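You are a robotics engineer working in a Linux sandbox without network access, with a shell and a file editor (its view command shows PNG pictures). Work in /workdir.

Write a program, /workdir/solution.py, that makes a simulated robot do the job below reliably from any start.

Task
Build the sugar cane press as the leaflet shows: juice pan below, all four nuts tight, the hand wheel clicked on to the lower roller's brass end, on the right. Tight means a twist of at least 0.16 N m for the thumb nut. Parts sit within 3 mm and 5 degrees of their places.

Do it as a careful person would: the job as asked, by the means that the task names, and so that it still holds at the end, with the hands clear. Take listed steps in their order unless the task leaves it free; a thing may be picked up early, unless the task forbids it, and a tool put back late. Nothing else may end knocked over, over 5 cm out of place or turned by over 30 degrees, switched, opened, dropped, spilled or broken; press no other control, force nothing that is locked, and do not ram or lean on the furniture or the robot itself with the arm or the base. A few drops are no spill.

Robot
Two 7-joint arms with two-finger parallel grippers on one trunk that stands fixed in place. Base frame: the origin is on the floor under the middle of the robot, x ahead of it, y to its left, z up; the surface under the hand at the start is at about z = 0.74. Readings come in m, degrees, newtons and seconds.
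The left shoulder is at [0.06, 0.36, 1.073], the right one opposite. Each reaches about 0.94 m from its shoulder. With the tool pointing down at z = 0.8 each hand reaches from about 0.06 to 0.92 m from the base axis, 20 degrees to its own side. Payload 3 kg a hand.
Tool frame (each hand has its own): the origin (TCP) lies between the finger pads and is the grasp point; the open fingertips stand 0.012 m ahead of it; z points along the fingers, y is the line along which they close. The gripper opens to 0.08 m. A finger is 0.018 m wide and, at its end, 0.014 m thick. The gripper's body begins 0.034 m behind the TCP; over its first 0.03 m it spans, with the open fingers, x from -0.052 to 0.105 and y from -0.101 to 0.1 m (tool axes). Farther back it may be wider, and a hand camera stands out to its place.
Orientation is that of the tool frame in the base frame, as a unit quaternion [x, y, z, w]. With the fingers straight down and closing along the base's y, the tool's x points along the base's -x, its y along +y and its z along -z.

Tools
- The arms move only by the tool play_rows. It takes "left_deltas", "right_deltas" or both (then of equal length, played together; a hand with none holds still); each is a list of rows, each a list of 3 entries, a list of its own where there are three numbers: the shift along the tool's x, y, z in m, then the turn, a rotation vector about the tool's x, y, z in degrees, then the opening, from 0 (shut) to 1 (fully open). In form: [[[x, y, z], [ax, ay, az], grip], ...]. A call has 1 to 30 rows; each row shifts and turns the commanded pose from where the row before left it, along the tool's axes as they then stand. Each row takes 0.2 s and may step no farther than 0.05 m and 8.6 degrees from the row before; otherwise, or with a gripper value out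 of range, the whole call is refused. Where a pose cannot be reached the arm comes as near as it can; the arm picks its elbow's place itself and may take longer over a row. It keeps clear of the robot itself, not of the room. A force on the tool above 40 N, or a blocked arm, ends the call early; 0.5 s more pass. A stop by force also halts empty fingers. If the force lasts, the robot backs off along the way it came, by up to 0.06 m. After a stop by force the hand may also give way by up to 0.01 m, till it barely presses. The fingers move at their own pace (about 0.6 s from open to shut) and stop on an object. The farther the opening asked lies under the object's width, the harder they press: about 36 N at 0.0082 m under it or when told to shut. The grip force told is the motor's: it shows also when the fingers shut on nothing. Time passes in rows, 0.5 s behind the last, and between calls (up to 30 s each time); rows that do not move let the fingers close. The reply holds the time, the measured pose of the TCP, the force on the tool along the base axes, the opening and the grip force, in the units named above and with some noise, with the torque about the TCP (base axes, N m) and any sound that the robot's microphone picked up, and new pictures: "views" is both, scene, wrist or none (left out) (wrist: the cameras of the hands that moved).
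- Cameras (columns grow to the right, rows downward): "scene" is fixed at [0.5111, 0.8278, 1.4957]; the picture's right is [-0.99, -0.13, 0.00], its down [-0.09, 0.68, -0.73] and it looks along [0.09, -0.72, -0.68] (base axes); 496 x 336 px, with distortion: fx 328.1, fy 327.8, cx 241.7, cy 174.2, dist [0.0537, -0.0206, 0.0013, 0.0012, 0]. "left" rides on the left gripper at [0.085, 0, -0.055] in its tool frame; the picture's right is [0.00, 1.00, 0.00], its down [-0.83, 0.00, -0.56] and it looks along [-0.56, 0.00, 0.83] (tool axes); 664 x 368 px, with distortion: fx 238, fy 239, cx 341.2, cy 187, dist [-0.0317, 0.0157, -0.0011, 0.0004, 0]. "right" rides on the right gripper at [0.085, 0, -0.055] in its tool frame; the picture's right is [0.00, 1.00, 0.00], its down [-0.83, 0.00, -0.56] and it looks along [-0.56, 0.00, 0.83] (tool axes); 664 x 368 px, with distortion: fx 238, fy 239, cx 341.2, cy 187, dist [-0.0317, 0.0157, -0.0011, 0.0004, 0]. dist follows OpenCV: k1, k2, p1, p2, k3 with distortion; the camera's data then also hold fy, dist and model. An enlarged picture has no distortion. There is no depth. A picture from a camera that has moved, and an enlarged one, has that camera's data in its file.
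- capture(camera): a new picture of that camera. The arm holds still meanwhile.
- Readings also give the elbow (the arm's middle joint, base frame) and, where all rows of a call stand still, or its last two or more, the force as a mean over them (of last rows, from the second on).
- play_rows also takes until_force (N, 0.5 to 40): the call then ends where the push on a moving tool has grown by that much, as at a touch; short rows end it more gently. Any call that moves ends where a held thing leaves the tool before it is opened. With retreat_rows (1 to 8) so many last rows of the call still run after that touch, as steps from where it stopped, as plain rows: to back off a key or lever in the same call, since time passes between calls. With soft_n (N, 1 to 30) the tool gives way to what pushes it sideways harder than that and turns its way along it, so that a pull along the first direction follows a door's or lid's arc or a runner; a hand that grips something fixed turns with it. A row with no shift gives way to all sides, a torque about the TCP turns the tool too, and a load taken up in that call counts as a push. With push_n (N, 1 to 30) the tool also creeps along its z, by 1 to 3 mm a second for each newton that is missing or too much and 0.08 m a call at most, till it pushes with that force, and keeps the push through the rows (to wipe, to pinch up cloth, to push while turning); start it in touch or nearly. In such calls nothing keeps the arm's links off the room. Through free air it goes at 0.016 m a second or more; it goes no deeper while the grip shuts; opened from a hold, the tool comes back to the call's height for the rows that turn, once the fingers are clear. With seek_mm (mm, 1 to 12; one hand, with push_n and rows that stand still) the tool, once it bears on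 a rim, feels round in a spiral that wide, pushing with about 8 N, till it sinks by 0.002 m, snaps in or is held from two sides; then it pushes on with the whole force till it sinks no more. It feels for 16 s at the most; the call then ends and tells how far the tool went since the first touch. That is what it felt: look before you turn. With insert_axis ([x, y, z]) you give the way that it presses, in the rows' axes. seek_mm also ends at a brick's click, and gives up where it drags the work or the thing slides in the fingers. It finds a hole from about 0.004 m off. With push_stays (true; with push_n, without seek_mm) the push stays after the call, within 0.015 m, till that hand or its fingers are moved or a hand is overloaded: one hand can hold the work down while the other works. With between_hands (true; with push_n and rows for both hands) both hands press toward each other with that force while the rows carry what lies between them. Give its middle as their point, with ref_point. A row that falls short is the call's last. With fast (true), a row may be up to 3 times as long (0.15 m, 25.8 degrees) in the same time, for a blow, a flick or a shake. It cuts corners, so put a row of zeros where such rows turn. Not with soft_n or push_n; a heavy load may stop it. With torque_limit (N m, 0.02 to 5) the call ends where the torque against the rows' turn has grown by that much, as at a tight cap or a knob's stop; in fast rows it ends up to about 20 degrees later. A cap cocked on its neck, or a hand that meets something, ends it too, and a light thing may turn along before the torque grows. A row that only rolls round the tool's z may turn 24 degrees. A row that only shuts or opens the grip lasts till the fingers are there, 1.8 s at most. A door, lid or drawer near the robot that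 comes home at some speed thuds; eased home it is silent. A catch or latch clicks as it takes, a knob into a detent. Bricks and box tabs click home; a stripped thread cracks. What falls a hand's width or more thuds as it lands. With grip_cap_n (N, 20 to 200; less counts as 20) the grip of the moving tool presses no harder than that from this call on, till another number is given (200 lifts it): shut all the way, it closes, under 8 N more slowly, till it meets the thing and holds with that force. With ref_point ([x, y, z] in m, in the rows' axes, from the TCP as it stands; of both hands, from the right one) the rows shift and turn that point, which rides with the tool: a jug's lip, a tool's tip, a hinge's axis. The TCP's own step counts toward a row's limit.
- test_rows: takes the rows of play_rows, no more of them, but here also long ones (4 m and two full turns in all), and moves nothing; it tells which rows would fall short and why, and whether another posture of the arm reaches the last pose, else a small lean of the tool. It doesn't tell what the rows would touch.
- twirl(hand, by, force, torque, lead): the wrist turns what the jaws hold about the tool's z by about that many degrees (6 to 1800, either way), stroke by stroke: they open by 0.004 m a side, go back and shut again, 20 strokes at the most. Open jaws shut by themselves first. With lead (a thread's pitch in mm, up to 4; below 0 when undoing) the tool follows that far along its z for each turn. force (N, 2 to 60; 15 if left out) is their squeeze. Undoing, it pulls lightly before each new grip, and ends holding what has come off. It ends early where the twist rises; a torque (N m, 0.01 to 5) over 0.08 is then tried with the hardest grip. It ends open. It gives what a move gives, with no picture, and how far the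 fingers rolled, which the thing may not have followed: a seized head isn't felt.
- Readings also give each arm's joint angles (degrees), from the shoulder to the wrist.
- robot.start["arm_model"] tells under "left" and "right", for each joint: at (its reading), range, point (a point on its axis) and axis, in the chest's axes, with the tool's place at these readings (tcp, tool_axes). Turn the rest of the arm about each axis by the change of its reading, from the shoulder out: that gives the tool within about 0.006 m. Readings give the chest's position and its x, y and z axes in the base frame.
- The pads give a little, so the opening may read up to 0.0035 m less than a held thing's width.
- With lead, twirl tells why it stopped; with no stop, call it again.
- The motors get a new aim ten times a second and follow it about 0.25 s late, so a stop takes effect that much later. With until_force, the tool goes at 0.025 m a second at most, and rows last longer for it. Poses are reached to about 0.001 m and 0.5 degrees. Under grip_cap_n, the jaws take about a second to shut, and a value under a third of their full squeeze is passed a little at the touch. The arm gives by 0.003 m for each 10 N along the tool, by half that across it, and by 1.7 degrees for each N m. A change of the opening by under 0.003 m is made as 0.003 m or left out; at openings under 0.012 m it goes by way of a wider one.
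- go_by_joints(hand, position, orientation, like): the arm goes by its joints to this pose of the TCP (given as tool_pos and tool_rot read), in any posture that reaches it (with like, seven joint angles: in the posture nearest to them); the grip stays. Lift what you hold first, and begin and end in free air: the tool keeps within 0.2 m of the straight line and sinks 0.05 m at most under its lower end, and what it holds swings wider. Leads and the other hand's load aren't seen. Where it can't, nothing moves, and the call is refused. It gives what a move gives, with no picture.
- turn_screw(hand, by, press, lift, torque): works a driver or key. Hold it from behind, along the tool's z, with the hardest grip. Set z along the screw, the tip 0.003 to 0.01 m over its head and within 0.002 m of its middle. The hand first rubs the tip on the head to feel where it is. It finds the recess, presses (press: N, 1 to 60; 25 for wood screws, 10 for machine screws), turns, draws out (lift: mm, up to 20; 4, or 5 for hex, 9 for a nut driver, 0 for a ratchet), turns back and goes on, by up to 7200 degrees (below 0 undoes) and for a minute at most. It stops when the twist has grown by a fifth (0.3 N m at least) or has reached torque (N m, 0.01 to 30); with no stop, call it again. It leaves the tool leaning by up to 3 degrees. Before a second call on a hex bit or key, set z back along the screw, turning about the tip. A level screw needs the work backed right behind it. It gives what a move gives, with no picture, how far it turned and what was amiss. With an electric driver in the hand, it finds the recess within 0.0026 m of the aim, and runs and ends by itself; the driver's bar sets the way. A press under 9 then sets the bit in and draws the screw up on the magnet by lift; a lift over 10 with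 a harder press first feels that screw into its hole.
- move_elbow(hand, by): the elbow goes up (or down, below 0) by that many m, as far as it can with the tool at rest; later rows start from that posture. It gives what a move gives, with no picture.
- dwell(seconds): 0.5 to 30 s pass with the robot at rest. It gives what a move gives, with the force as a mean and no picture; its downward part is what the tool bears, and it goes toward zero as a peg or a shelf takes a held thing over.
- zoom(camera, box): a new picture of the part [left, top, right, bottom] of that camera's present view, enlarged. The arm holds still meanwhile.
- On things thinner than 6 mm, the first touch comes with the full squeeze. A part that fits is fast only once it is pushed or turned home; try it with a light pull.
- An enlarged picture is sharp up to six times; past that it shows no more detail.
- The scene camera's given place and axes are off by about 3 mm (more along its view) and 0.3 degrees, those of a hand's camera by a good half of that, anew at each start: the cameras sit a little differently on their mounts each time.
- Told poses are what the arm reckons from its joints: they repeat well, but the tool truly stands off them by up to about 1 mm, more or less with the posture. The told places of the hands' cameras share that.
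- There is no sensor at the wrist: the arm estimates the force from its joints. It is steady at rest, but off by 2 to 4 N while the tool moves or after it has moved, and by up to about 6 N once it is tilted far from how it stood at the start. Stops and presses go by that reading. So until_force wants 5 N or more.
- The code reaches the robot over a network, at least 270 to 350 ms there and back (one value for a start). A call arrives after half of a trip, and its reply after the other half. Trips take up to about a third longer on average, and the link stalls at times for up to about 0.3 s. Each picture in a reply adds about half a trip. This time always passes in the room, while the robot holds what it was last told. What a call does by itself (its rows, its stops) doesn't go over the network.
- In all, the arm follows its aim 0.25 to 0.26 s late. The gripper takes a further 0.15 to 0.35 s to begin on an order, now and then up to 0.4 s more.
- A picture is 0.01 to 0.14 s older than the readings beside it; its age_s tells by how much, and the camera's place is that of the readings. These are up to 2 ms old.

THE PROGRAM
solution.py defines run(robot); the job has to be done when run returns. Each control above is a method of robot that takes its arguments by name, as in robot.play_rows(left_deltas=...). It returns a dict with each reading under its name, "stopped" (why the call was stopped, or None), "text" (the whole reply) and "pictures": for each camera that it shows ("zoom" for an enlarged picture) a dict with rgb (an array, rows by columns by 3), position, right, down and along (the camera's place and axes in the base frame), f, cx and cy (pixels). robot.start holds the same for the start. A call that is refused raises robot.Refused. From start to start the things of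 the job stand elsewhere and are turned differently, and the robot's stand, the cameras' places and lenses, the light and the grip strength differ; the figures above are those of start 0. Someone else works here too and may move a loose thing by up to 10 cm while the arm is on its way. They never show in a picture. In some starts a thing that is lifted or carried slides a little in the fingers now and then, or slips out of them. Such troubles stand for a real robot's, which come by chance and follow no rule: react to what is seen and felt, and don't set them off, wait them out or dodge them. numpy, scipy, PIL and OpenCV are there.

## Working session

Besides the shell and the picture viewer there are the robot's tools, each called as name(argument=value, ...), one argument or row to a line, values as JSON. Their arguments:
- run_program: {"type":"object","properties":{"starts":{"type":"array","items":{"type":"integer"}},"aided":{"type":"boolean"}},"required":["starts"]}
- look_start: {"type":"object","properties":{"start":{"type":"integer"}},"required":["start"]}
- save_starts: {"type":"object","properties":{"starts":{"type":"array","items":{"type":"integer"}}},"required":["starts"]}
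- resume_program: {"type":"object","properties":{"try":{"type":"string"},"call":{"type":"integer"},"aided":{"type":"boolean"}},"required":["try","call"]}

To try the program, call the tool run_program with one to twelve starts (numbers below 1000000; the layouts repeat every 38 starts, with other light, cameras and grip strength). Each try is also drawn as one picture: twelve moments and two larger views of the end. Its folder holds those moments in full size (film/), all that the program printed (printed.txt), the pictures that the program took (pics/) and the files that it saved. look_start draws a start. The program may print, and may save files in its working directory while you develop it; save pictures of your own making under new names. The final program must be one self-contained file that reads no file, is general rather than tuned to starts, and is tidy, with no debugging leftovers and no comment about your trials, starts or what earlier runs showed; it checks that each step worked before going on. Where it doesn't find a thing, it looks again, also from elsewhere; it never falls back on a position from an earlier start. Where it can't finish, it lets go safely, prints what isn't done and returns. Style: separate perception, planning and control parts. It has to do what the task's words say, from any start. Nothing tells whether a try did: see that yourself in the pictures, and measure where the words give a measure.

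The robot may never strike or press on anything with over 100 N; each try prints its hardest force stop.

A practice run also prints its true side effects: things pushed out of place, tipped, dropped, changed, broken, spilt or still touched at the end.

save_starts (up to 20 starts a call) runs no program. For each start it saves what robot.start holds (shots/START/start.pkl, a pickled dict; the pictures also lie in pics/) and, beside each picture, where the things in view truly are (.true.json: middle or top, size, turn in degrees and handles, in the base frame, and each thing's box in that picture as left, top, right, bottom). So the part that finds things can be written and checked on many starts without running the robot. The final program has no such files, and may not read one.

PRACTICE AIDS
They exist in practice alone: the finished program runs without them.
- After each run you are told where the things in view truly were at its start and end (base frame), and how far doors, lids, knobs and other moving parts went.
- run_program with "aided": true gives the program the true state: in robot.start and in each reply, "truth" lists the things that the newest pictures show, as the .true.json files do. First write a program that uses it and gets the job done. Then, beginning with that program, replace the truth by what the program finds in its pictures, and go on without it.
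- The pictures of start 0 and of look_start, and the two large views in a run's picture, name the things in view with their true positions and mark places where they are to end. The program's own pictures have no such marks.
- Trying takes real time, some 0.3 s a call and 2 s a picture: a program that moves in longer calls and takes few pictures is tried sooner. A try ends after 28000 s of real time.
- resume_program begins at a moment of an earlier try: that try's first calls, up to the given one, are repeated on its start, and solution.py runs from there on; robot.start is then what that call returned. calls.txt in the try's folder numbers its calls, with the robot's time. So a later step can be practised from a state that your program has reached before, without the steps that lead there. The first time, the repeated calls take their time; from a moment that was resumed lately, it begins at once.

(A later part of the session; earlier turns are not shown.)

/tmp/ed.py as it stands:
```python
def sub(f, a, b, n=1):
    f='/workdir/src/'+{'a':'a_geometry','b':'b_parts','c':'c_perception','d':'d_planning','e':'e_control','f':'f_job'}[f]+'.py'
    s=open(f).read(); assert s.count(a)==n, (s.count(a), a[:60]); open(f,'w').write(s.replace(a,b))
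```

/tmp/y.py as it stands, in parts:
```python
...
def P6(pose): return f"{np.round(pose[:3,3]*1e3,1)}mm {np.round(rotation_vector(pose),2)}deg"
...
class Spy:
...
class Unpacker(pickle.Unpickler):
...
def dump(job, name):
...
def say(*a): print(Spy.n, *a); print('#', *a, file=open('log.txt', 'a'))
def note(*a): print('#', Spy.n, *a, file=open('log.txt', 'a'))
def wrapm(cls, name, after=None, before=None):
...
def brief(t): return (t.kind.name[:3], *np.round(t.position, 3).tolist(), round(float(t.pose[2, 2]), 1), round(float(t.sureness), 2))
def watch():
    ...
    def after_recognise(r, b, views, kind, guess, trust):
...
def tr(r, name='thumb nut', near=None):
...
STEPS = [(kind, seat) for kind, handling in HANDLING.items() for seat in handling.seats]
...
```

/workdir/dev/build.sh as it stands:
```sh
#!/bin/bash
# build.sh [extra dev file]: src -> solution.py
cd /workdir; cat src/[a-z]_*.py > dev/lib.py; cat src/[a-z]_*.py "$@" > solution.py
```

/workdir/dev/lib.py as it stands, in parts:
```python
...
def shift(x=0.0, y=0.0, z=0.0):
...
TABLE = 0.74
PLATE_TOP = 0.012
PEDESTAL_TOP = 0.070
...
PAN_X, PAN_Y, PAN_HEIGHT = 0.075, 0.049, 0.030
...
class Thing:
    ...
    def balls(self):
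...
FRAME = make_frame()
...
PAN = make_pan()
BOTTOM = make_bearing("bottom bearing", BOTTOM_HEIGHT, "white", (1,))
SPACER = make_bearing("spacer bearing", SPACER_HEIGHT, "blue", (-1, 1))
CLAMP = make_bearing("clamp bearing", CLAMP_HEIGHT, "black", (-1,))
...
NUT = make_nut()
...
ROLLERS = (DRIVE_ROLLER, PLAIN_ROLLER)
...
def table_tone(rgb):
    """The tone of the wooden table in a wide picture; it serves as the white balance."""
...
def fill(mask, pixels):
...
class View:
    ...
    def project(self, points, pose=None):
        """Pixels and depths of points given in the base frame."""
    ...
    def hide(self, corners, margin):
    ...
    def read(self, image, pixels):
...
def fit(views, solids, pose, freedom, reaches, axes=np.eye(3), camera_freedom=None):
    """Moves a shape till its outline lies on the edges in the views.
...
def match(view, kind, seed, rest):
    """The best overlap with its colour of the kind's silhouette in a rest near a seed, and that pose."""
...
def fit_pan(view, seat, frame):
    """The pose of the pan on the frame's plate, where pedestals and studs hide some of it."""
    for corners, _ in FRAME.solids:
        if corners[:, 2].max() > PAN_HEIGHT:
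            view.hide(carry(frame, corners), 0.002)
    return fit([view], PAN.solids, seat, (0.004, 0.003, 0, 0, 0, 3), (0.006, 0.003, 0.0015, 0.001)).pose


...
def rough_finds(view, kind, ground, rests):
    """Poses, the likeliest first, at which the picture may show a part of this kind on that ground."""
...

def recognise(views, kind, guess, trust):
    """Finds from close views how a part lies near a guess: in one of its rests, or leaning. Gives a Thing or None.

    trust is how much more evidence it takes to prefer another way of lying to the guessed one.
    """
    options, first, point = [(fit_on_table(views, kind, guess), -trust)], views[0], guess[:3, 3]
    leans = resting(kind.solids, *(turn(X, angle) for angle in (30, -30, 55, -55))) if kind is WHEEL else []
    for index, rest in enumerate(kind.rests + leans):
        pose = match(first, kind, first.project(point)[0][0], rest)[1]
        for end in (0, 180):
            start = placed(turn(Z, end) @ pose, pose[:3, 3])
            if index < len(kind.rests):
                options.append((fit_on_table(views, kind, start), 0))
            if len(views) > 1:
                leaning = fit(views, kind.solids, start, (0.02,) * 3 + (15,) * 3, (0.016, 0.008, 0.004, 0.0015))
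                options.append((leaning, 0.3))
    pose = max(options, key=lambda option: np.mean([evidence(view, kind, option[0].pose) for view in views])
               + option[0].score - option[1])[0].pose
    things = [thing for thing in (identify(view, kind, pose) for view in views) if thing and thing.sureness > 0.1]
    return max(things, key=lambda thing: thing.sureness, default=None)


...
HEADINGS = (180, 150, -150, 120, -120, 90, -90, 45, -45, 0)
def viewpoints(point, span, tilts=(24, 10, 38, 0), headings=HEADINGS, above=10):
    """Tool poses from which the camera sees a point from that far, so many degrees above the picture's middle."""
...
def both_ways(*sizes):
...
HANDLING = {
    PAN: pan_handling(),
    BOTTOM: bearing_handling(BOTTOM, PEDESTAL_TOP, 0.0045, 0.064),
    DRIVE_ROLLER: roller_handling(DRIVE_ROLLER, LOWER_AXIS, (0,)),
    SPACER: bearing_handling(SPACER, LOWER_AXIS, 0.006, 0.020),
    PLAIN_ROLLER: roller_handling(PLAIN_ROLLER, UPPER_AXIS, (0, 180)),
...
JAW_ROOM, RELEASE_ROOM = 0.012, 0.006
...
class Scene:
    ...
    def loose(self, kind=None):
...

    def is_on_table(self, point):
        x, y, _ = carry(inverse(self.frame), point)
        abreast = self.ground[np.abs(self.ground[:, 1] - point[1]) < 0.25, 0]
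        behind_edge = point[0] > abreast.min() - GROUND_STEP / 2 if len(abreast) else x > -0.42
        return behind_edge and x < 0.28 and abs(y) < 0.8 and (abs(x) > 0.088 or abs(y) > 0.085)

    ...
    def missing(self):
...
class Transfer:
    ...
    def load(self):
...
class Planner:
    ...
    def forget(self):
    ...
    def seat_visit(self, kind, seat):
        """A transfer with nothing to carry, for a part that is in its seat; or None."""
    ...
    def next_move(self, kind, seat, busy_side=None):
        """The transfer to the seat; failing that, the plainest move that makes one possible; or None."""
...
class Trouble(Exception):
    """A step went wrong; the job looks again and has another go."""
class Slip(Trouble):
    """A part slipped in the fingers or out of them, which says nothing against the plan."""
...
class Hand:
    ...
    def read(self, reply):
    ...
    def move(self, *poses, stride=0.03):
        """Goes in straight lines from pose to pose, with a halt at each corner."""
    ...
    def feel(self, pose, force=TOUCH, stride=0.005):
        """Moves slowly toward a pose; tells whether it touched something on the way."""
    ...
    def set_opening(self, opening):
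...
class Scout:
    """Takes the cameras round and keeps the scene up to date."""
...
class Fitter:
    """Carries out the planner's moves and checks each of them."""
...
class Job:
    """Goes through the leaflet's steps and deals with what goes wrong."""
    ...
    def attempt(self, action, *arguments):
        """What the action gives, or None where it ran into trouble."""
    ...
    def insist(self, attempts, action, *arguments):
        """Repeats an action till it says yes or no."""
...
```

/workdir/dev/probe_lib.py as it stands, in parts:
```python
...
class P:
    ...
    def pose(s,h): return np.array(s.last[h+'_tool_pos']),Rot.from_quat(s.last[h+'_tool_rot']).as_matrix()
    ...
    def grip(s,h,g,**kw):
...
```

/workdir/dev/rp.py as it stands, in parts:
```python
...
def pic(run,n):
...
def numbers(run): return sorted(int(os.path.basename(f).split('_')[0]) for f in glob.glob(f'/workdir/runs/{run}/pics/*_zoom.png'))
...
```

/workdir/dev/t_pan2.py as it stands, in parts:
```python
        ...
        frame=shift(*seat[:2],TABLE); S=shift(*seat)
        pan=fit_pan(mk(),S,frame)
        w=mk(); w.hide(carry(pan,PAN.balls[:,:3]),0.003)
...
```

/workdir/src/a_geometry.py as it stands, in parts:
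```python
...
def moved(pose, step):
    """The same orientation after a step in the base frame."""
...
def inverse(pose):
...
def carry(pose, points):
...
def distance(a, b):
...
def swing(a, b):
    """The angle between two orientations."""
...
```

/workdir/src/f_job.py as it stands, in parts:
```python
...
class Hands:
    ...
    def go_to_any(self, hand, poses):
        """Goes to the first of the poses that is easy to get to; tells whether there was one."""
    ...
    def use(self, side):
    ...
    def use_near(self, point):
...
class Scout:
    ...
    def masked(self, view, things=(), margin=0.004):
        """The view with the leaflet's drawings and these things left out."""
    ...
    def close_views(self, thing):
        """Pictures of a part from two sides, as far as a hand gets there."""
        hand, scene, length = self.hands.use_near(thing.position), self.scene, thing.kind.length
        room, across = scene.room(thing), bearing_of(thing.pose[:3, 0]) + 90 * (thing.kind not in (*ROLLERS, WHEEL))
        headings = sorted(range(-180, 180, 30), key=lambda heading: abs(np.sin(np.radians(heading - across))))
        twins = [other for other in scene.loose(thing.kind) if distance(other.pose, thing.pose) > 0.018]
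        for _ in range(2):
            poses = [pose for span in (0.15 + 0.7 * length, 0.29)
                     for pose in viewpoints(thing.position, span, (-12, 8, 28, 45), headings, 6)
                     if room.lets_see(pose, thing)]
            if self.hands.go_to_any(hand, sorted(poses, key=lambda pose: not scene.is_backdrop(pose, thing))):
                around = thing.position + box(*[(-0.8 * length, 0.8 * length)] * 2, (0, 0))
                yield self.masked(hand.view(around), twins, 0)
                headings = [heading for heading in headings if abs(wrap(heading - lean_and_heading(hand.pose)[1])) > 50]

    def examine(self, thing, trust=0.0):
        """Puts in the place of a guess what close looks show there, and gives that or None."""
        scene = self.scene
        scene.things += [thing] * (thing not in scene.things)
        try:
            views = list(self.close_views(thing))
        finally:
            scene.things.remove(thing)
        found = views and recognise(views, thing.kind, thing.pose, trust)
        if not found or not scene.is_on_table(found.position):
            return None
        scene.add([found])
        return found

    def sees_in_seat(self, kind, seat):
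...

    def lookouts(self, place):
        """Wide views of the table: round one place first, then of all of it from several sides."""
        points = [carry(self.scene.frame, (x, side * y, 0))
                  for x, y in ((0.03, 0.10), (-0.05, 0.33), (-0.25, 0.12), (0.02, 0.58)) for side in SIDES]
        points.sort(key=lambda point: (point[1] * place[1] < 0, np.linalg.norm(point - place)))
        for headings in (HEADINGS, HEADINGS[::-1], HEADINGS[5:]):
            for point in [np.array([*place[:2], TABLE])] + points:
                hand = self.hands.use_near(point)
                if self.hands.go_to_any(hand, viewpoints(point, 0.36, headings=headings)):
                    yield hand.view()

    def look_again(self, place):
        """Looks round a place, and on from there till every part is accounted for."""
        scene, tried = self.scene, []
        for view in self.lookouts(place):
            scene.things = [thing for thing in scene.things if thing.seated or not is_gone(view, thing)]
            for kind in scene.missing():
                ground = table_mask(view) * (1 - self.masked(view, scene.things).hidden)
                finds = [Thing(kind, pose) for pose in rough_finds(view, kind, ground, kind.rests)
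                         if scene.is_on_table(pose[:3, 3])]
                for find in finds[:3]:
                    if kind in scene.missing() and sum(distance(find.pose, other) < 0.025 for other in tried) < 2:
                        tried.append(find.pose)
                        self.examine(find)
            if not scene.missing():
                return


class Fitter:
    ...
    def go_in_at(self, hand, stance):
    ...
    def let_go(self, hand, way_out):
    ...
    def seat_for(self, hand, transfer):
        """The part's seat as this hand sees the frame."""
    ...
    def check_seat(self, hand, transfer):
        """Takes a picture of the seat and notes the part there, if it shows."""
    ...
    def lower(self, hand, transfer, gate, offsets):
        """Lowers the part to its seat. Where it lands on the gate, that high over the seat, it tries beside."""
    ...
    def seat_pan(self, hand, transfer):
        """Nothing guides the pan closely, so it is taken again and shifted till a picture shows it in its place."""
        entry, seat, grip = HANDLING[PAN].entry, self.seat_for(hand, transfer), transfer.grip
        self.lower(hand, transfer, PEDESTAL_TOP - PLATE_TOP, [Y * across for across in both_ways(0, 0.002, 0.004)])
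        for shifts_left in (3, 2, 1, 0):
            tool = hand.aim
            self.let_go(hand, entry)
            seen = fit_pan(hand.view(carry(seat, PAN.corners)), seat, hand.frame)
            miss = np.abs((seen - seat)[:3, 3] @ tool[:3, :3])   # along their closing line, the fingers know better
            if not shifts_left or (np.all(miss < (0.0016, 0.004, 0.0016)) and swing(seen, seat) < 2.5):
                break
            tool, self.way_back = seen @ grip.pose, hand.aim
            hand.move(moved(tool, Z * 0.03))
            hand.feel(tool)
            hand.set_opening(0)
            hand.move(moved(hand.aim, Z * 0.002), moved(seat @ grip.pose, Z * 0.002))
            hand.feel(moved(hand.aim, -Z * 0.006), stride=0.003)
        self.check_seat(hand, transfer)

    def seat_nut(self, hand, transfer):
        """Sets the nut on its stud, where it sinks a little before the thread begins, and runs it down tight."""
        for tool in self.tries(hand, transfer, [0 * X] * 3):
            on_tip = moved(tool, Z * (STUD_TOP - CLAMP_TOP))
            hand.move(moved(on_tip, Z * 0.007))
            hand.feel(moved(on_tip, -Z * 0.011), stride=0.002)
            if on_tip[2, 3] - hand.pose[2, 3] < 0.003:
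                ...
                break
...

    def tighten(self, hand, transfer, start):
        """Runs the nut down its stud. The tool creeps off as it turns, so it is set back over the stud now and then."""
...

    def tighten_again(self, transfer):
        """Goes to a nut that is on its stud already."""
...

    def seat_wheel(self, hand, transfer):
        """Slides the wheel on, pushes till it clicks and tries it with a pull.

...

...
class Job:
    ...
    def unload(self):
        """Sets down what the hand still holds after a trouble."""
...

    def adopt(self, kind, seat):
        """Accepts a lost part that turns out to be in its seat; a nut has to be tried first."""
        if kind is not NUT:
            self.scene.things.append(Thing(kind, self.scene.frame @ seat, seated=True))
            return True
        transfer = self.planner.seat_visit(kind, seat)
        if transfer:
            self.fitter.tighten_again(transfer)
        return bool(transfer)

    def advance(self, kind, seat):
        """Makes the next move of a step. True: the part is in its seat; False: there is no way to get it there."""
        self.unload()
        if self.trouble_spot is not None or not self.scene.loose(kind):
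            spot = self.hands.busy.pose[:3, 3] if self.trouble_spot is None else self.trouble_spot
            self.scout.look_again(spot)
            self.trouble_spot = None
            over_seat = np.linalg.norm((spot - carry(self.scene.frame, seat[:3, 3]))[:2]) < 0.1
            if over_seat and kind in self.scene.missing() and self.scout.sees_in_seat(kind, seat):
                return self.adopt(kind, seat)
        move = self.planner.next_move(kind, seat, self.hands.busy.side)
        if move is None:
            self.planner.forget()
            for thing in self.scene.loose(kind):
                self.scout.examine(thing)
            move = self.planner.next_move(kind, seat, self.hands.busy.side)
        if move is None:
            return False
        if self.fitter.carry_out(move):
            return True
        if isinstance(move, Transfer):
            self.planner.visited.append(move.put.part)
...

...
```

```bash
cd /workdir; sed -n '/^WORK_MARGIN\|^HOVER/p' src/d_planning.py; sed -n '/^class Room/,/^class Grip/p' src/d_planning.py
```

```text
WORK_MARGIN = 0.003     # room kept round it where it takes or seats a part
HOVER = 0.075           # height from which a part is looked at and taken
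class Room:
    """Measures the gaps between a hand and the things, the table and the wall."""

    def __init__(self, balls, wall):
        self.balls, self.wall = balls, wall
        self.tree = cKDTree(balls[:, :3])

    def near(self, pose, centre, radius):
        """The balls round a point, in the axes of the pose."""
        return carry_balls(inverse(pose), self.balls[self.tree.query_ball_point(carry(pose, centre), radius)])

    def hand_gap(self, tool, opening):
        """The least gap round the hand; gaps over 0.03 are not told apart."""
        boxes, body, tips = hand_shape(opening)
        balls = self.near(tool, (0, 0, -0.11), 0.20)
        balls = balls[(balls[:, 2] < 0.045) & (np.abs(balls[:, 0] - 0.03) < 0.115) & (np.abs(balls[:, 1]) < 0.135)]
        body, tips = carry(tool, body), carry(tool, tips)
        gap = min(0.03, body[:, 2].min() - TABLE, (tips[:, 2].min() - TABLE) * 2.5, self.wall - body[:, 0].max())
        if len(balls) == 0:
            return gap
        return min(gap, box_gap(balls, boxes), *(rod_gap(balls, *limits) for limits in HAND_RODS))

    def wrist_gap(self, posture):
        elbow, wrist, flange = posture.points[3], posture.points[4], carry(posture.tool, (0, 0, -FLANGE))
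        motor = 0.045 * posture.axes[5]
        rods = (wrist, flange, 0.056), (wrist - motor, wrist + motor, 0.056), (wrist, elbow, 0.075)
        balls = self.near(np.eye(4), wrist, 0.3)
        return min(*(rod_gap(balls, *limits) for limits in rods), wrist[2] - 0.08 - TABLE, self.wall - wrist[0] - 0.07)

    def part_gap(self, kind, pose):
        """The gap round the box that encloses a part; the table is left out."""
        centres, radii = kind.balls[:, :3], kind.balls[:, 3:]
        limits = np.column_stack([(centres - radii).min(axis=0), (centres + radii).max(axis=0)])
        return box_gap(self.near(pose, (0, 0, 0), np.abs(limits).max() * 1.5 + 0.03), [limits])

    def elbow_room(self, thing):
        """How far the nearest other thing is from the air just over a part."""
        return self.tree.query((*thing.position[:2], TABLE + 0.06))[0]

    def lets_see(self, tool, thing):
        """Whether nothing stands between the hand's camera and a part."""
        eye = (tool @ CAMERA)[:3, 3]
        line = (eye - thing.position) / np.linalg.norm(eye - thing.position)
        return rod_gap(self.balls, eye, thing.position + line * (0.6 * thing.kind.length + 0.015), 0.012) > 0

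    def load_gap(self, tool, load):
        pose = tool @ load.pose
        balls = carry_balls(pose, load.kind.balls)
        return min(self.part_gap(load.kind, pose), (balls[:, 2] - balls[:, 3]).min() - TABLE)


def follow(arm, room, joints, poses, opening, margin, load, least_bend):
    """The last posture of a way through the poses, or None where one is blocked or out of reach."""
    for pose in poses[::-1]:
        if room.hand_gap(pose, opening) < margin or (load and room.load_gap(pose, load) < margin):
            return None
    posture = None
    for pose in poses:
        posture = arm.reach(pose, joints)
        if (posture is None or np.abs(posture.joints - joints).max() > 20 or posture.joints[5] < least_bend
                or room.wrist_gap(posture) < margin):
            return None
        joints = posture.joints
    return posture


def routes(arm, room, joints, start, end, opening, load=None):
    """Free ways from start to end, the low and direct ones first, each as (poses, last posture).

    A way may rise first, may bow toward the shoulder and may stand the tool upright in its middle.
    """
    gap = min(min(room.hand_gap(pose, opening), room.load_gap(pose, load) if load else 1.0) for pose in (start, end))
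    margin = min(TRAVEL_MARGIN, gap - 0.3 * abs(gap))
    goal = arm.reach_afresh(end)
    if goal is None:
        return
    (first_lean, first_heading), (last_lean, last_heading) = lean_and_heading(start), lean_and_heading(end)
    spin = wrap(last_heading - first_heading)
    if abs(joints[6] + spin * np.sign(goal.axes[6, 2]) - goal.joints[6]) > 180:
        spin -= 360 * np.sign(spin)
    least_bend = min(WRIST_BEND, joints[5] - 3, goal.joints[5] - 3)
    rises = [0.0] + list(np.arange(max(start[2, 3], end[2, 3]), TABLE + 0.42, 0.035))
    for height, bow, kept in itertools.product(rises, (0, 0.07, 0.16), (1, 0.5, 0)):
        first, last = (moved(pose, Z * max(height - pose[2, 3], 0)) for pose in (start, end))
        corners = [start, first, last, end]
        for part in (2 / 3, 1 / 3):
            place = first[:3, 3] + (last - first)[:3, 3] * part
            inward = (arm.shoulder - place) * (1, 1, 0)
            lean = turn(first_lean + (last_lean - first_lean) * part, kept)
            corners.insert(2, placed(lean @ pointing(first_heading + spin * part),
                                     place + inward / np.linalg.norm(inward) * bow))
        legs = [glide(a, b) for a, b in zip(corners, corners[1:])]
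        rise, sink = (leg + leg[-1:] * 2 if distance(a, b) else []
                      for leg, a, b in ((legs[0], start, first), (legs[4], last, end)))
        poses = rise + legs[1] + legs[2] + legs[3] + [last] * 2 * bool(sink) + sink[:-2]
        posture = follow(arm, room, joints, poses, opening, margin, load, least_bend)
        if posture is not None:
            yield poses, posture


def ways_home(arm, room, posture, opening, load):
    """Free ways from a posture to the open air before the shoulder, with no spin of the tool."""
    home = placed(pointing(lean_and_heading(posture.tool)[1]), arm.shoulder + (0.42, 0, 0.02))
    return routes(arm, room, posture.joints, posture.tool, home, opening, load)


HEADINGS = (180, 150, -150, 120, -120, 90, -90, 45, -45, 0)


def viewpoints(point, span, tilts=(24, 10, 38, 0), headings=HEADINGS, above=10):
    """Tool poses from which the camera sees a point from that far, so many degrees above the picture's middle."""
    for tilt, heading in itertools.product(tilts, headings):
        tool = pointing(heading, tilt)
        camera = tool @ CAMERA @ turn(X, above)
        yield placed(tool, point - span * camera[:3, 2] - camera[:3, 3])


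# ---- Ways to hold a part, and its places in the press --------------------------

@dataclass
class Grip:
```

```bash
cd /workdir; cat > /tmp/e1.py <<'E'
exec(open('/tmp/ed.py').read())
# ---- perception
sub('c', '''    """The pose of the pan on the frame's plate, where pedestals and studs hide some of it."""
    for corners, _ in FRAME.solids:
        if corners[:, 2].max() > PAN_HEIGHT:
            view.hide(carry(frame, corners), 0.002)
    return fit([view], PAN.solids, seat, (0.004, 0.003, 0, 0, 0, 3), (0.006, 0.003, 0.0015, 0.001)).pose
''', '''    """The pose of the pan on the plate, measured from the frame in the same picture; each hides some of the other."""
    fingers = view.hidden.copy()
    for corners, _ in FRAME.solids:
        if corners[:, 2].max() > PAN_HEIGHT:
            view.hide(carry(frame, corners), 0.002)
    pan = fit([view], PAN.solids, seat, (0.008, 0.003, 0, 0, 0, 3), (0.012, 0.006, 0.003, 0.0015, 0.001)).pose
    view.hidden = fingers
    view.hide(carry(pan, PAN.balls[:, :3]), 0.003)
    seen = fit([view], FRAME.solids, frame, (0.003, 0.003, 0, 0, 0, 1), (0.004, 0.002, 0.001)).pose
    return frame @ inverse(seen) @ pan
''')
sub('c', 'def recognise(views, kind, guess, trust):', 'def recognise(views, kind, guess, trust, level):')
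sub('c', '''    trust is how much more evidence it takes to prefer another way of lying to the guessed one.
''', '''    trust is how much more evidence it takes to prefer another way of lying to the guessed one;
    level is the height over the table of what it lies on.
''')
sub('c', "pose = match(first, kind, first.project(point)[0][0], rest)[1]", "pose = match(first, kind, first.project(point)[0][0], moved(rest, Z * level))[1]")
# ---- scene
sub('d', '''    def is_on_table(self, point):
''', '''    def is_in_press(self, point):
        x, y, _ = carry(inverse(self.frame), point)
        return abs(x) < 0.088 and abs(y) < 0.085

    def is_on_table(self, point):
''')
sub('d', "and abs(y) < 0.8 and (abs(x) > 0.088 or abs(y) > 0.085)", "and abs(y) < 0.8 and not self.is_in_press(point)")
# ---- scout
sub('f', "twins = [other for other in scene.loose(thing.kind) if distance(other.pose, thing.pose) > 0.018]",
 "twins = [other for other in scene.things if other.kind is thing.kind and distance(other.pose, thing.pose) > 0.018]")
sub('f', '''    def examine(self, thing, trust=0.0):
        """Puts in the place of a guess what close looks show there, and gives that or None."""
''', '''    def examine(self, thing, trust=0.0, level=0.0):
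        """Puts in the place of a guess what close looks show there, and gives that or None.

        A level is given for a guess in the press: the height of what the part would lie on.
        """
''')
sub('f', '''        found = views and recognise(views, thing.kind, thing.pose, trust)
        if not found or not scene.is_on_table(found.position):
''', '''        found = views and recognise(views, thing.kind, thing.pose, trust, level)
        if not found or not (scene.is_on_table(found.position) or (level and scene.is_in_press(found.position))):
''')
sub('f', '''    def lookouts(self, place):
        """Wide views of the table: round one place first, then of all of it from several sides."""
''', '''    def search_press(self, kind):
        """Looks from both ends for a part that fell into the press or on to what is built so far."""
        scene = self.scene
        hand, built = self.hands.use_near(scene.frame[:3, 3]), [thing for thing in scene.things if thing.seated]
        top = max([PEDESTAL_TOP] + [thing.balls()[:, 2].max() - TABLE for thing in built])
        for tilts in ((5, 15), (45, 35)):
            if self.hands.go_to_any(hand, viewpoints(scene.frame[:3, 3], 0.40, tilts)):
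                view = self.masked(hand.view(carry(scene.frame, FRAME.corners)),
                                   [thing for thing in built if thing.kind is kind], 0.002)
                for level in (PLATE_TOP + 0.001, top):
                    finds = rough_finds(view, kind, 1 - view.hidden, [moved(rest, Z * level) for rest in kind.rests])
                    finds = [pose for pose in finds if scene.is_in_press(pose[:3, 3])]
                    if any(self.examine(Thing(kind, pose), level=level) for pose in finds[:2]):
                        return

    def lookouts(self, place, headings):
        """Wide views of the table: round one place first, then of all of it."""
''')
sub('f', '''        for headings in (HEADINGS, HEADINGS[::-1], HEADINGS[5:]):
            for point in [np.array([*place[:2], TABLE])] + points:
                hand = self.hands.use_near(point)
                if self.hands.go_to_any(hand, viewpoints(point, 0.36, headings=headings)):
                    yield hand.view()

    def look_again(self, place):
''', '''        for point in [np.array([*place[:2], TABLE])] + points:
            hand = self.hands.use_near(point)
            if self.hands.go_to_any(hand, viewpoints(point, 0.36, headings=headings)):
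                yield hand.view()

    def look_again(self, place, headings):
''')
sub('f', "for view in self.lookouts(place):", "for view in self.lookouts(place, headings):")
# ---- fitter
s=open('src/f_job.py').read()
a=s.index("        entry, seat, grip = HANDLING[PAN].entry"); b=s.index("    def seat_nut(")
sub('f', s[a:b], '''        entry, seat = HANDLING[PAN].entry, self.seat_for(hand, transfer)
        self.lower(hand, transfer, PEDESTAL_TOP - PLATE_TOP, [Y * across for across in both_ways(0, 0.002, 0.004)])
        for shifts_left in (3, 2, 1, 0):
            tool = hand.aim
            self.let_go(hand, entry)
            seen = fit_pan(hand.view(carry(seat, PAN.corners)), seat, hand.frame)
            if distance(seen, seat) < (0.0015 if shifts_left else 0.003) and swing(seen, seat) < 3:
                break
            if not shifts_left:
                raise Trouble("the juice pan does not get to its place")
            self.way_back = hand.aim
            hand.move(moved(tool, Z * 0.03))
            hand.feel(tool)
            hand.set_opening(0)
            lifted = moved(hand.aim, Z * 0.002)
            hand.move(lifted, seat @ inverse(seen) @ lifted)
            hand.feel(moved(hand.aim, -Z * 0.014), stride=0.003)
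        self.check_seat(hand, transfer)

''')
s=open('src/f_job.py').read()
a=s.index("    def tighten_again("); b=s.index("    def seat_wheel(")
sub('f', s[a:b], '''    def finds_in_seat(self, transfer):
        """Feels for a roller or a nut in its seat and tells whether it is there; a nut is then tightened."""
        hand, start = self.hands.use(transfer.put.side), moved(transfer.put.tool, Z * 0.004)
        hand.opening = transfer.grip.width + JAW_ROOM
        self.go_in_at(hand, transfer.put)
        if not hand.feel(start):
            hand.set_opening(0)
        is_there = abs(hand.width - transfer.grip.width) < 0.004
        if is_there and transfer.thing.kind is NUT:
            self.tighten(hand, transfer, start)
        else:
            self.let_go(hand, (self.way_back - hand.aim)[:3, 3])
            self.scene.things += [Thing(transfer.thing.kind, transfer.put.part, seated=True)] * int(is_there)
        return is_there

''')
# ---- job
s=open('src/f_job.py').read()
a=s.index("    def adopt("); b=s.index("        move = self.planner.next_move(kind, seat, self.hands.busy.side)\n        if move is None:\n            self.planner.forget()")
sub('f', s[a:b], '''    def adopt(self, kind, seat):
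        """Accepts a lost part that turns out to be in its seat. Nothing holds the pan to its own, so it never is."""
        if kind is PAN or not self.scout.sees_in_seat(kind, seat):
            return False
        if kind in (*ROLLERS, NUT):
            transfer = self.planner.seat_visit(kind, seat)
            return transfer is not None and self.fitter.finds_in_seat(transfer)
        self.scene.things.append(Thing(kind, self.scene.frame @ seat, seated=True))
        return True

    def recover(self, kind, seat):
        """Looks round, from several sides while a part is lost; tells whether it has turned up in its seat."""
        spot = self.hands.busy.pose[:3, 3] if self.trouble_spot is None else self.trouble_spot
        over_seat = np.linalg.norm((spot - carry(self.scene.frame, seat[:3, 3]))[:2]) < 0.1
        self.trouble_spot = None
        for headings in (HEADINGS, HEADINGS[::-1], HEADINGS[5:]):
            self.scout.look_again(spot, headings)
            if kind in self.scene.missing():
                if over_seat and self.adopt(kind, seat):
                    return True
                self.scout.search_press(kind)
            if not self.scene.missing():
                break
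        return False

    def advance(self, kind, seat):
        """Makes the next move of a step. True: the part is in its seat; False: there is no way to get it there."""
        self.unload()
        if (self.trouble_spot is not None or not self.scene.loose(kind)) and self.recover(kind, seat):
            return True
''')
E
python /tmp/e1.py; python dev/wrap.py; sed -n 70,135p dev/hooks.py | cut -c1-260; cat dev/full.sh dev/full.py; sed -n 1,30p src/a_geometry.py | grep -n "import"
```

```text
        T = sorted(tr(Spy.me.last, hand.load.kind.name), key=lambda t: np.linalg.norm(t[0] - here))[:1]
        note('held', hand.load.kind.name, P6(d), {k: round(x, 2) for k, x in res.agreement.items()}, hand.width, 'true', [(np.round((t[0] - here) @ hand.pose[:3, :3] * 1e3, 1).tolist(), t[1], t[2]) for t in T])
    wrapm(Fitter, 'inspect_load', after_sight, lambda fitter, hand: hand.load.pose.copy())
    wrapm(Scout, 'calibrate', lambda r, b, s, hand: note('cal', hand.side, P6(hand.correction), P6(hand.frame), LAST['fit'][2].agreement))
    def after_survey(r, b, job):
        note('survey', [brief(t) for t in job.scene.things], 'leaflet', job.scene.leaflet is not None and P6(job.scene.leaflet), 'strangers', len(job.scene.strangers)); dump(job, 'survey')
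    wrapm(Job, 'survey', after_survey)
    def after_advance(r, b, job, kind, seat):
        if r is not None:
            note('installed', r, kind.name, 'cpu', round(time.process_time()), 'true', tr(Spy.me.last, kind.name, (job.scene.frame @ seat)[:3, 3]), (job.scene.frame @ seat)[:3, 3]); dump(job, kind.name[:3])
    wrapm(Job, 'advance', after_advance)
    def before_recover(fitter):
        job = LAST['job']; LAST['t'] = True
    def after_recover(r, name, fitter):
        dump(LAST['job'], 'trouble')
    wrapm(Fitter, 'back_off', after_recover, before_recover)
    def trouble_init(self, text): Exception.__init__(self, text); note('RECOVER', text)
    Trouble.__init__ = trouble_init
    def before_move(f, t):
        if isinstance(t, Drag): note('take drag', t.press.side, t.thing.kind.name, t.thing.position, 'to', (t.motion @ t.thing.pose)[:3, 3], t.opening)
        else: note('take', t.take.side, t.thing.kind.name, t.thing.position, 'to', 'SEAT' if t.to_seat else 'table', t.put.part[:3, 3], round(t.take.cost, 1), round(t.put.cost, 1), 'cpu', round(time.process_time()))
    wrapm(Fitter, 'carry_out', before=before_move)
    def after_recognise(r, b, views, kind, guess, trust):
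        point = guess[:3, 3]
        T = sorted(tr(Spy.me.last, kind.name), key=lambda t: np.linalg.norm(t[0] - point))[:1]
        note('NOW', kind.name, point, 'views', [v.n for v in views], r and (brief(r), round(bearing_of(r.pose[:3, 0])), np.round(r.pose[2, :3], 1)), 'true', T)
    wrapm(globals(), 'recognise', after_recognise)
    wrapm(Scout, 'look_again', lambda r, b, s, place: note('NOW looked', place, 'missing', [k.name for k in s.scene.missing()]))
    wrapm(globals(), 'fit_pan', lambda r, b, view, seat, frame: note('pan', P6(inverse(seat) @ r)))
def tr(r, name='thumb nut', near=None):
    return [(t['centre'], t['yaw'], t['tilt']) for t in r.get('truth', []) if t['name'] == name and (near is None or np.linalg.norm(np.subtract(t['centre'], near)) < 0.04)]
def extra(r): return {a: str(b)[:75] for a, b in r.items() if not a.startswith(('left_', 'right_', 'chest', 'stopped in')) and 'joints allow' not in a and a not in ('text', 'pictures', 'truth') and b is not None}
def state(hand, tag, ref=None):
    say(tag, 'pos', np.round((hand.pose[:3, 3] - (0 if ref is None else ref)) * 1e3, 1), 'F', hand.force, 'M', hand.robot.last.get(hand.side + '_moment'), 'w', hand.width, 'J7', hand.joints[6], extra(hand.robot.last))
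STEPS = [(kind, seat) for kind, handling in HANDLING.items() for seat in handling.seats]
def finish(job, count=99):
    steps = STEPS[sum(t.seated for t in job.scene.things):][:count]
    while steps and job.insist(ATTEMPTS, job.advance, *steps[0]): steps.pop(0)
    job.insist(3, job.withdraw); say('left over', [k.name for k, _ in steps])
#!/bin/bash
cd /workdir; cat dev/hooks.py dev/full.py > /tmp/y.py; dev/build.sh /tmp/y.py; python -c "import solution"
_run = run
ATTEMPTS = 14
def run(robot):
    watch()
    try: _run(Spy(robot))
    finally: pickle.dump(Spy.views, open('views.pkl', 'wb'))
6:import contextlib
7:import functools
8:import itertools
9:from dataclasses import dataclass, replace
11:import cv2
12:import numpy as np
13:from scipy.optimize import least_squares
14:from scipy.spatial import cKDTree
15:from scipy.spatial.transform import Rotation
```

```bash
cd /workdir; python - <<'E'
s=open('dev/hooks.py').read()
s=s.replace("def after_recognise(r, b, views, kind, guess, trust):","def after_recognise(r, b, views, kind, guess, trust, level):")
s=s.replace("note('NOW', kind.name, point, 'views'","note('NOW', kind.name, point, round(level, 3), 'views'")
s=s.replace("lambda r, b, s, place: note('NOW looked', place, 'missing', [k.name for k in s.scene.missing()]))","lambda r, b, s, place, headings: note('NOW looked', place, 'missing', [k.name for k in s.scene.missing()]))\n    wrapm(Scout, 'search_press', lambda r, b, s, kind: note('NOW press', kind.name, 'missing', [k.name for k in s.scene.missing()], [brief(t) for t in s.scene.loose(kind)], tr(Spy.me.last, kind.name, None)))")
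open('dev/hooks.py','w').write(s)
E
cat > dev/probe_drop.py <<'E'
ATTEMPTS = 9
def run(robot):
    watch(); spy = Spy(robot)
    rng = np.random.default_rng(int(robot.start['pictures']['scene']['rgb'].astype(np.int64).sum()))
    chance = {PAN: 0.8, BOTTOM: 0.3, SPACER: 0.25, CLAMP: 0.3, NUT: 0.35}
    old = Fitter.tries; now = {}
    def tries(self, hand, transfer, offsets):
        kind = hand.load.kind
        if now.pop('drop', None):
            self.go_in_at(hand, transfer.put)
            pose = hand.aim
            if kind is PAN and rng.random() < 0.7:
                hand.move(moved(pose, -Z * rng.uniform(0.06, 0.15))); hand.move(moved(hand.aim, X * rng.uniform(-0.025, 0.025)))
            else:
                goal = self.scene.frame[:3, 3] + rng.uniform(-1, 1, 3) * ((0.03, 0.006, 0) if kind is PAN else (0.075, 0.06, 0))
                hand.move(moved(pose, (goal - (pose @ hand.load.pose)[:3, 3]) * (1, 1, 0) + Z * 0.005))
            note('DROP', kind.name, (hand.pose @ hand.load.pose)[:3, 3] - self.scene.frame[:3, 3])
            hand.load = None; hand.set_opening(hand.width + 0.008); hand.set_opening(0)
            hand.view(); note('DROPPED', tr(spy.last, kind.name), 'frame', self.scene.frame[:3, 3])
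            raise Slip('dropped on purpose')
        yield from old(self, hand, transfer, offsets)
    Fitter.tries = tries
    try:
        job = Job(spy); job.insist(3, job.survey); left = []
        for kind, seat in STEPS[:-1]:
            now['drop'] = rng.random() < chance.get(kind, 0)
            if not now['drop'] and kind not in ROLLERS and rng.random() < 0.4:
                keep = list(job.scene.things); job.scene.things = [t for t in keep if t.seated or t.kind is not kind]
                note('PHANTOM test', kind.name); job.attempt(job.scout.search_press, kind); job.scene.things = keep
            if not job.insist(ATTEMPTS, job.advance, kind, seat):
                left.append(kind.name)
                break
            job.planner.forget()
        job.insist(3, job.withdraw); say('left over', left)
    finally: pickle.dump(Spy.views, open('views.pkl', 'wb'))
E
cat dev/hooks.py dev/probe_drop.py > /tmp/y.py; dev/build.sh /tmp/y.py; python -c "import solution"; cd dev; sed -i 's/pan=fit_pan(mk(),S,frame)/pan=fit_pan(mk(),S,frame); E.append((pan[:2,3]-seat[:2])*1e3-(np.array(T["centre"][:2])-true)*1e3); continue/' t_pan2.py; OMP_NUM_THREADS=1 python t_pan2.py
cat > /tmp/t20.py <<'E'
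import sys; sys.path.insert(0,'/workdir/dev')
from rp import *
N=numbers('039_start212'); wr=table_tone(pic('039_start212',N[9])['rgb']); wl=table_tone(pic('039_start212',N[0])['rgb'])
F=shift(0.657,0.09,TABLE)
for n,w in ((82,wl),(108,wl)):
    v=view('039_start212',n,w); t=time.time()
    for level in (0.013,0.07):
        print(n,level,[P6(inverse(F)@p) for p in rough_finds(v,PAN,1-v.hidden,[moved(r,Z*level) for r in PAN.rests])][:3],round(time.time()-t,1))
vs=[view('039_start212',n,wl) for n in (82,108)]
r=recognise(vs,PAN,F@shift(-0.013,0,0.028),0,0.013); print(r and (P6(inverse(F)@r.pose),r.sureness))
E
OMP_NUM_THREADS=1 python /tmp/t20.py
```

```text
[0.14, 0.03] [0.44, 0.56]
82 0.013 ['[-347.2 -374.9   28. ]mm [ 0.  0. 90.]deg', '[-349.2 -224.9   28. ]mm [ 0.  0. 90.]deg', '[-349.6 -386.9   28. ]mm [ 0.  0. 90.]deg'] 3.6
82 0.07 ['[-358.8 -361.9   85. ]mm [ 0.  0. 90.]deg', '[-357.  -355.7   85. ]mm [ 0.  0. 90.]deg', '[-361.2 -286.2   85. ]mm [ 0.  0. 90.]deg'] 9.9
108 0.013 [] 2.4
108 0.07 ['[-344.  -219.1   85. ]mm [ 0.  0. 10.]deg'] 6.2
None
```

```bash
cd /workdir; python - <<'E'
exec(open('/tmp/ed.py').read())
sub('f','''                for level in (PLATE_TOP + 0.001, top):
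                    finds = rough_finds(view, kind, 1 - view.hidden, [moved(rest, Z * level) for rest in kind.rests])
''','''                ground = fill(np.zeros_like(view.hidden), view.project(outline)[0]) > view.hidden
                for level in (PLATE_TOP + 0.001, top):
                    finds = rough_finds(view, kind, ground, [moved(rest, Z * level) for rest in kind.rests])
''')
sub('f','''                view = self.masked(hand.view(carry(scene.frame, FRAME.corners)),
                                   [thing for thing in built if thing.kind is kind], 0.002)
''','''                view = self.masked(hand.view(outline), [thing for thing in built if thing.kind is kind], 0.002)
''')
sub('f','''        for tilts in ((5, 15), (45, 35)):
''','''        outline = carry(scene.frame, FRAME.corners)
        for tilts in ((5, 15), (45, 35)):
''')
E
cat dev/hooks.py dev/probe_drop.py > /tmp/y.py; dev/build.sh /tmp/y.py
sed -i 's/(82,wl),(108,wl)/(76,wr),(99,wl)/; s/for n in (82,108)/for n in (76,99)/; s/1-v.hidden/fill(np.zeros_like(v.hidden),v.project(carry(F,FRAME.corners))[0])>v.hidden/' /tmp/t20.py; OMP_NUM_THREADS=1 python /tmp/t20.py
```

```text
76 0.013 ['[-16.8   3.1  28. ]mm [0. 0. 0.]deg', '[-5.3 -2.2 28. ]mm [0. 0. 0.]deg'] 0.1
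76 0.07 ['[-32.6   5.   85. ]mm [0. 0. 0.]deg', '[-26.2   5.   85. ]mm [0. 0. 0.]deg'] 0.2
99 0.013 ['[-13.2   1.7  28. ]mm [0. 0. 0.]deg', '[-1.9  2.3 28. ]mm [0. 0. 0.]deg'] 0.1
99 0.07 ['[-0.5 23.6 85. ]mm [0. 0. 0.]deg', '[ 7.6 24.  85. ]mm [0. 0. 0.]deg'] 0.2
('[-11.4   0.9  28. ]mm [0.   0.   2.03]deg', np.float64(0.7279781070090788))
```

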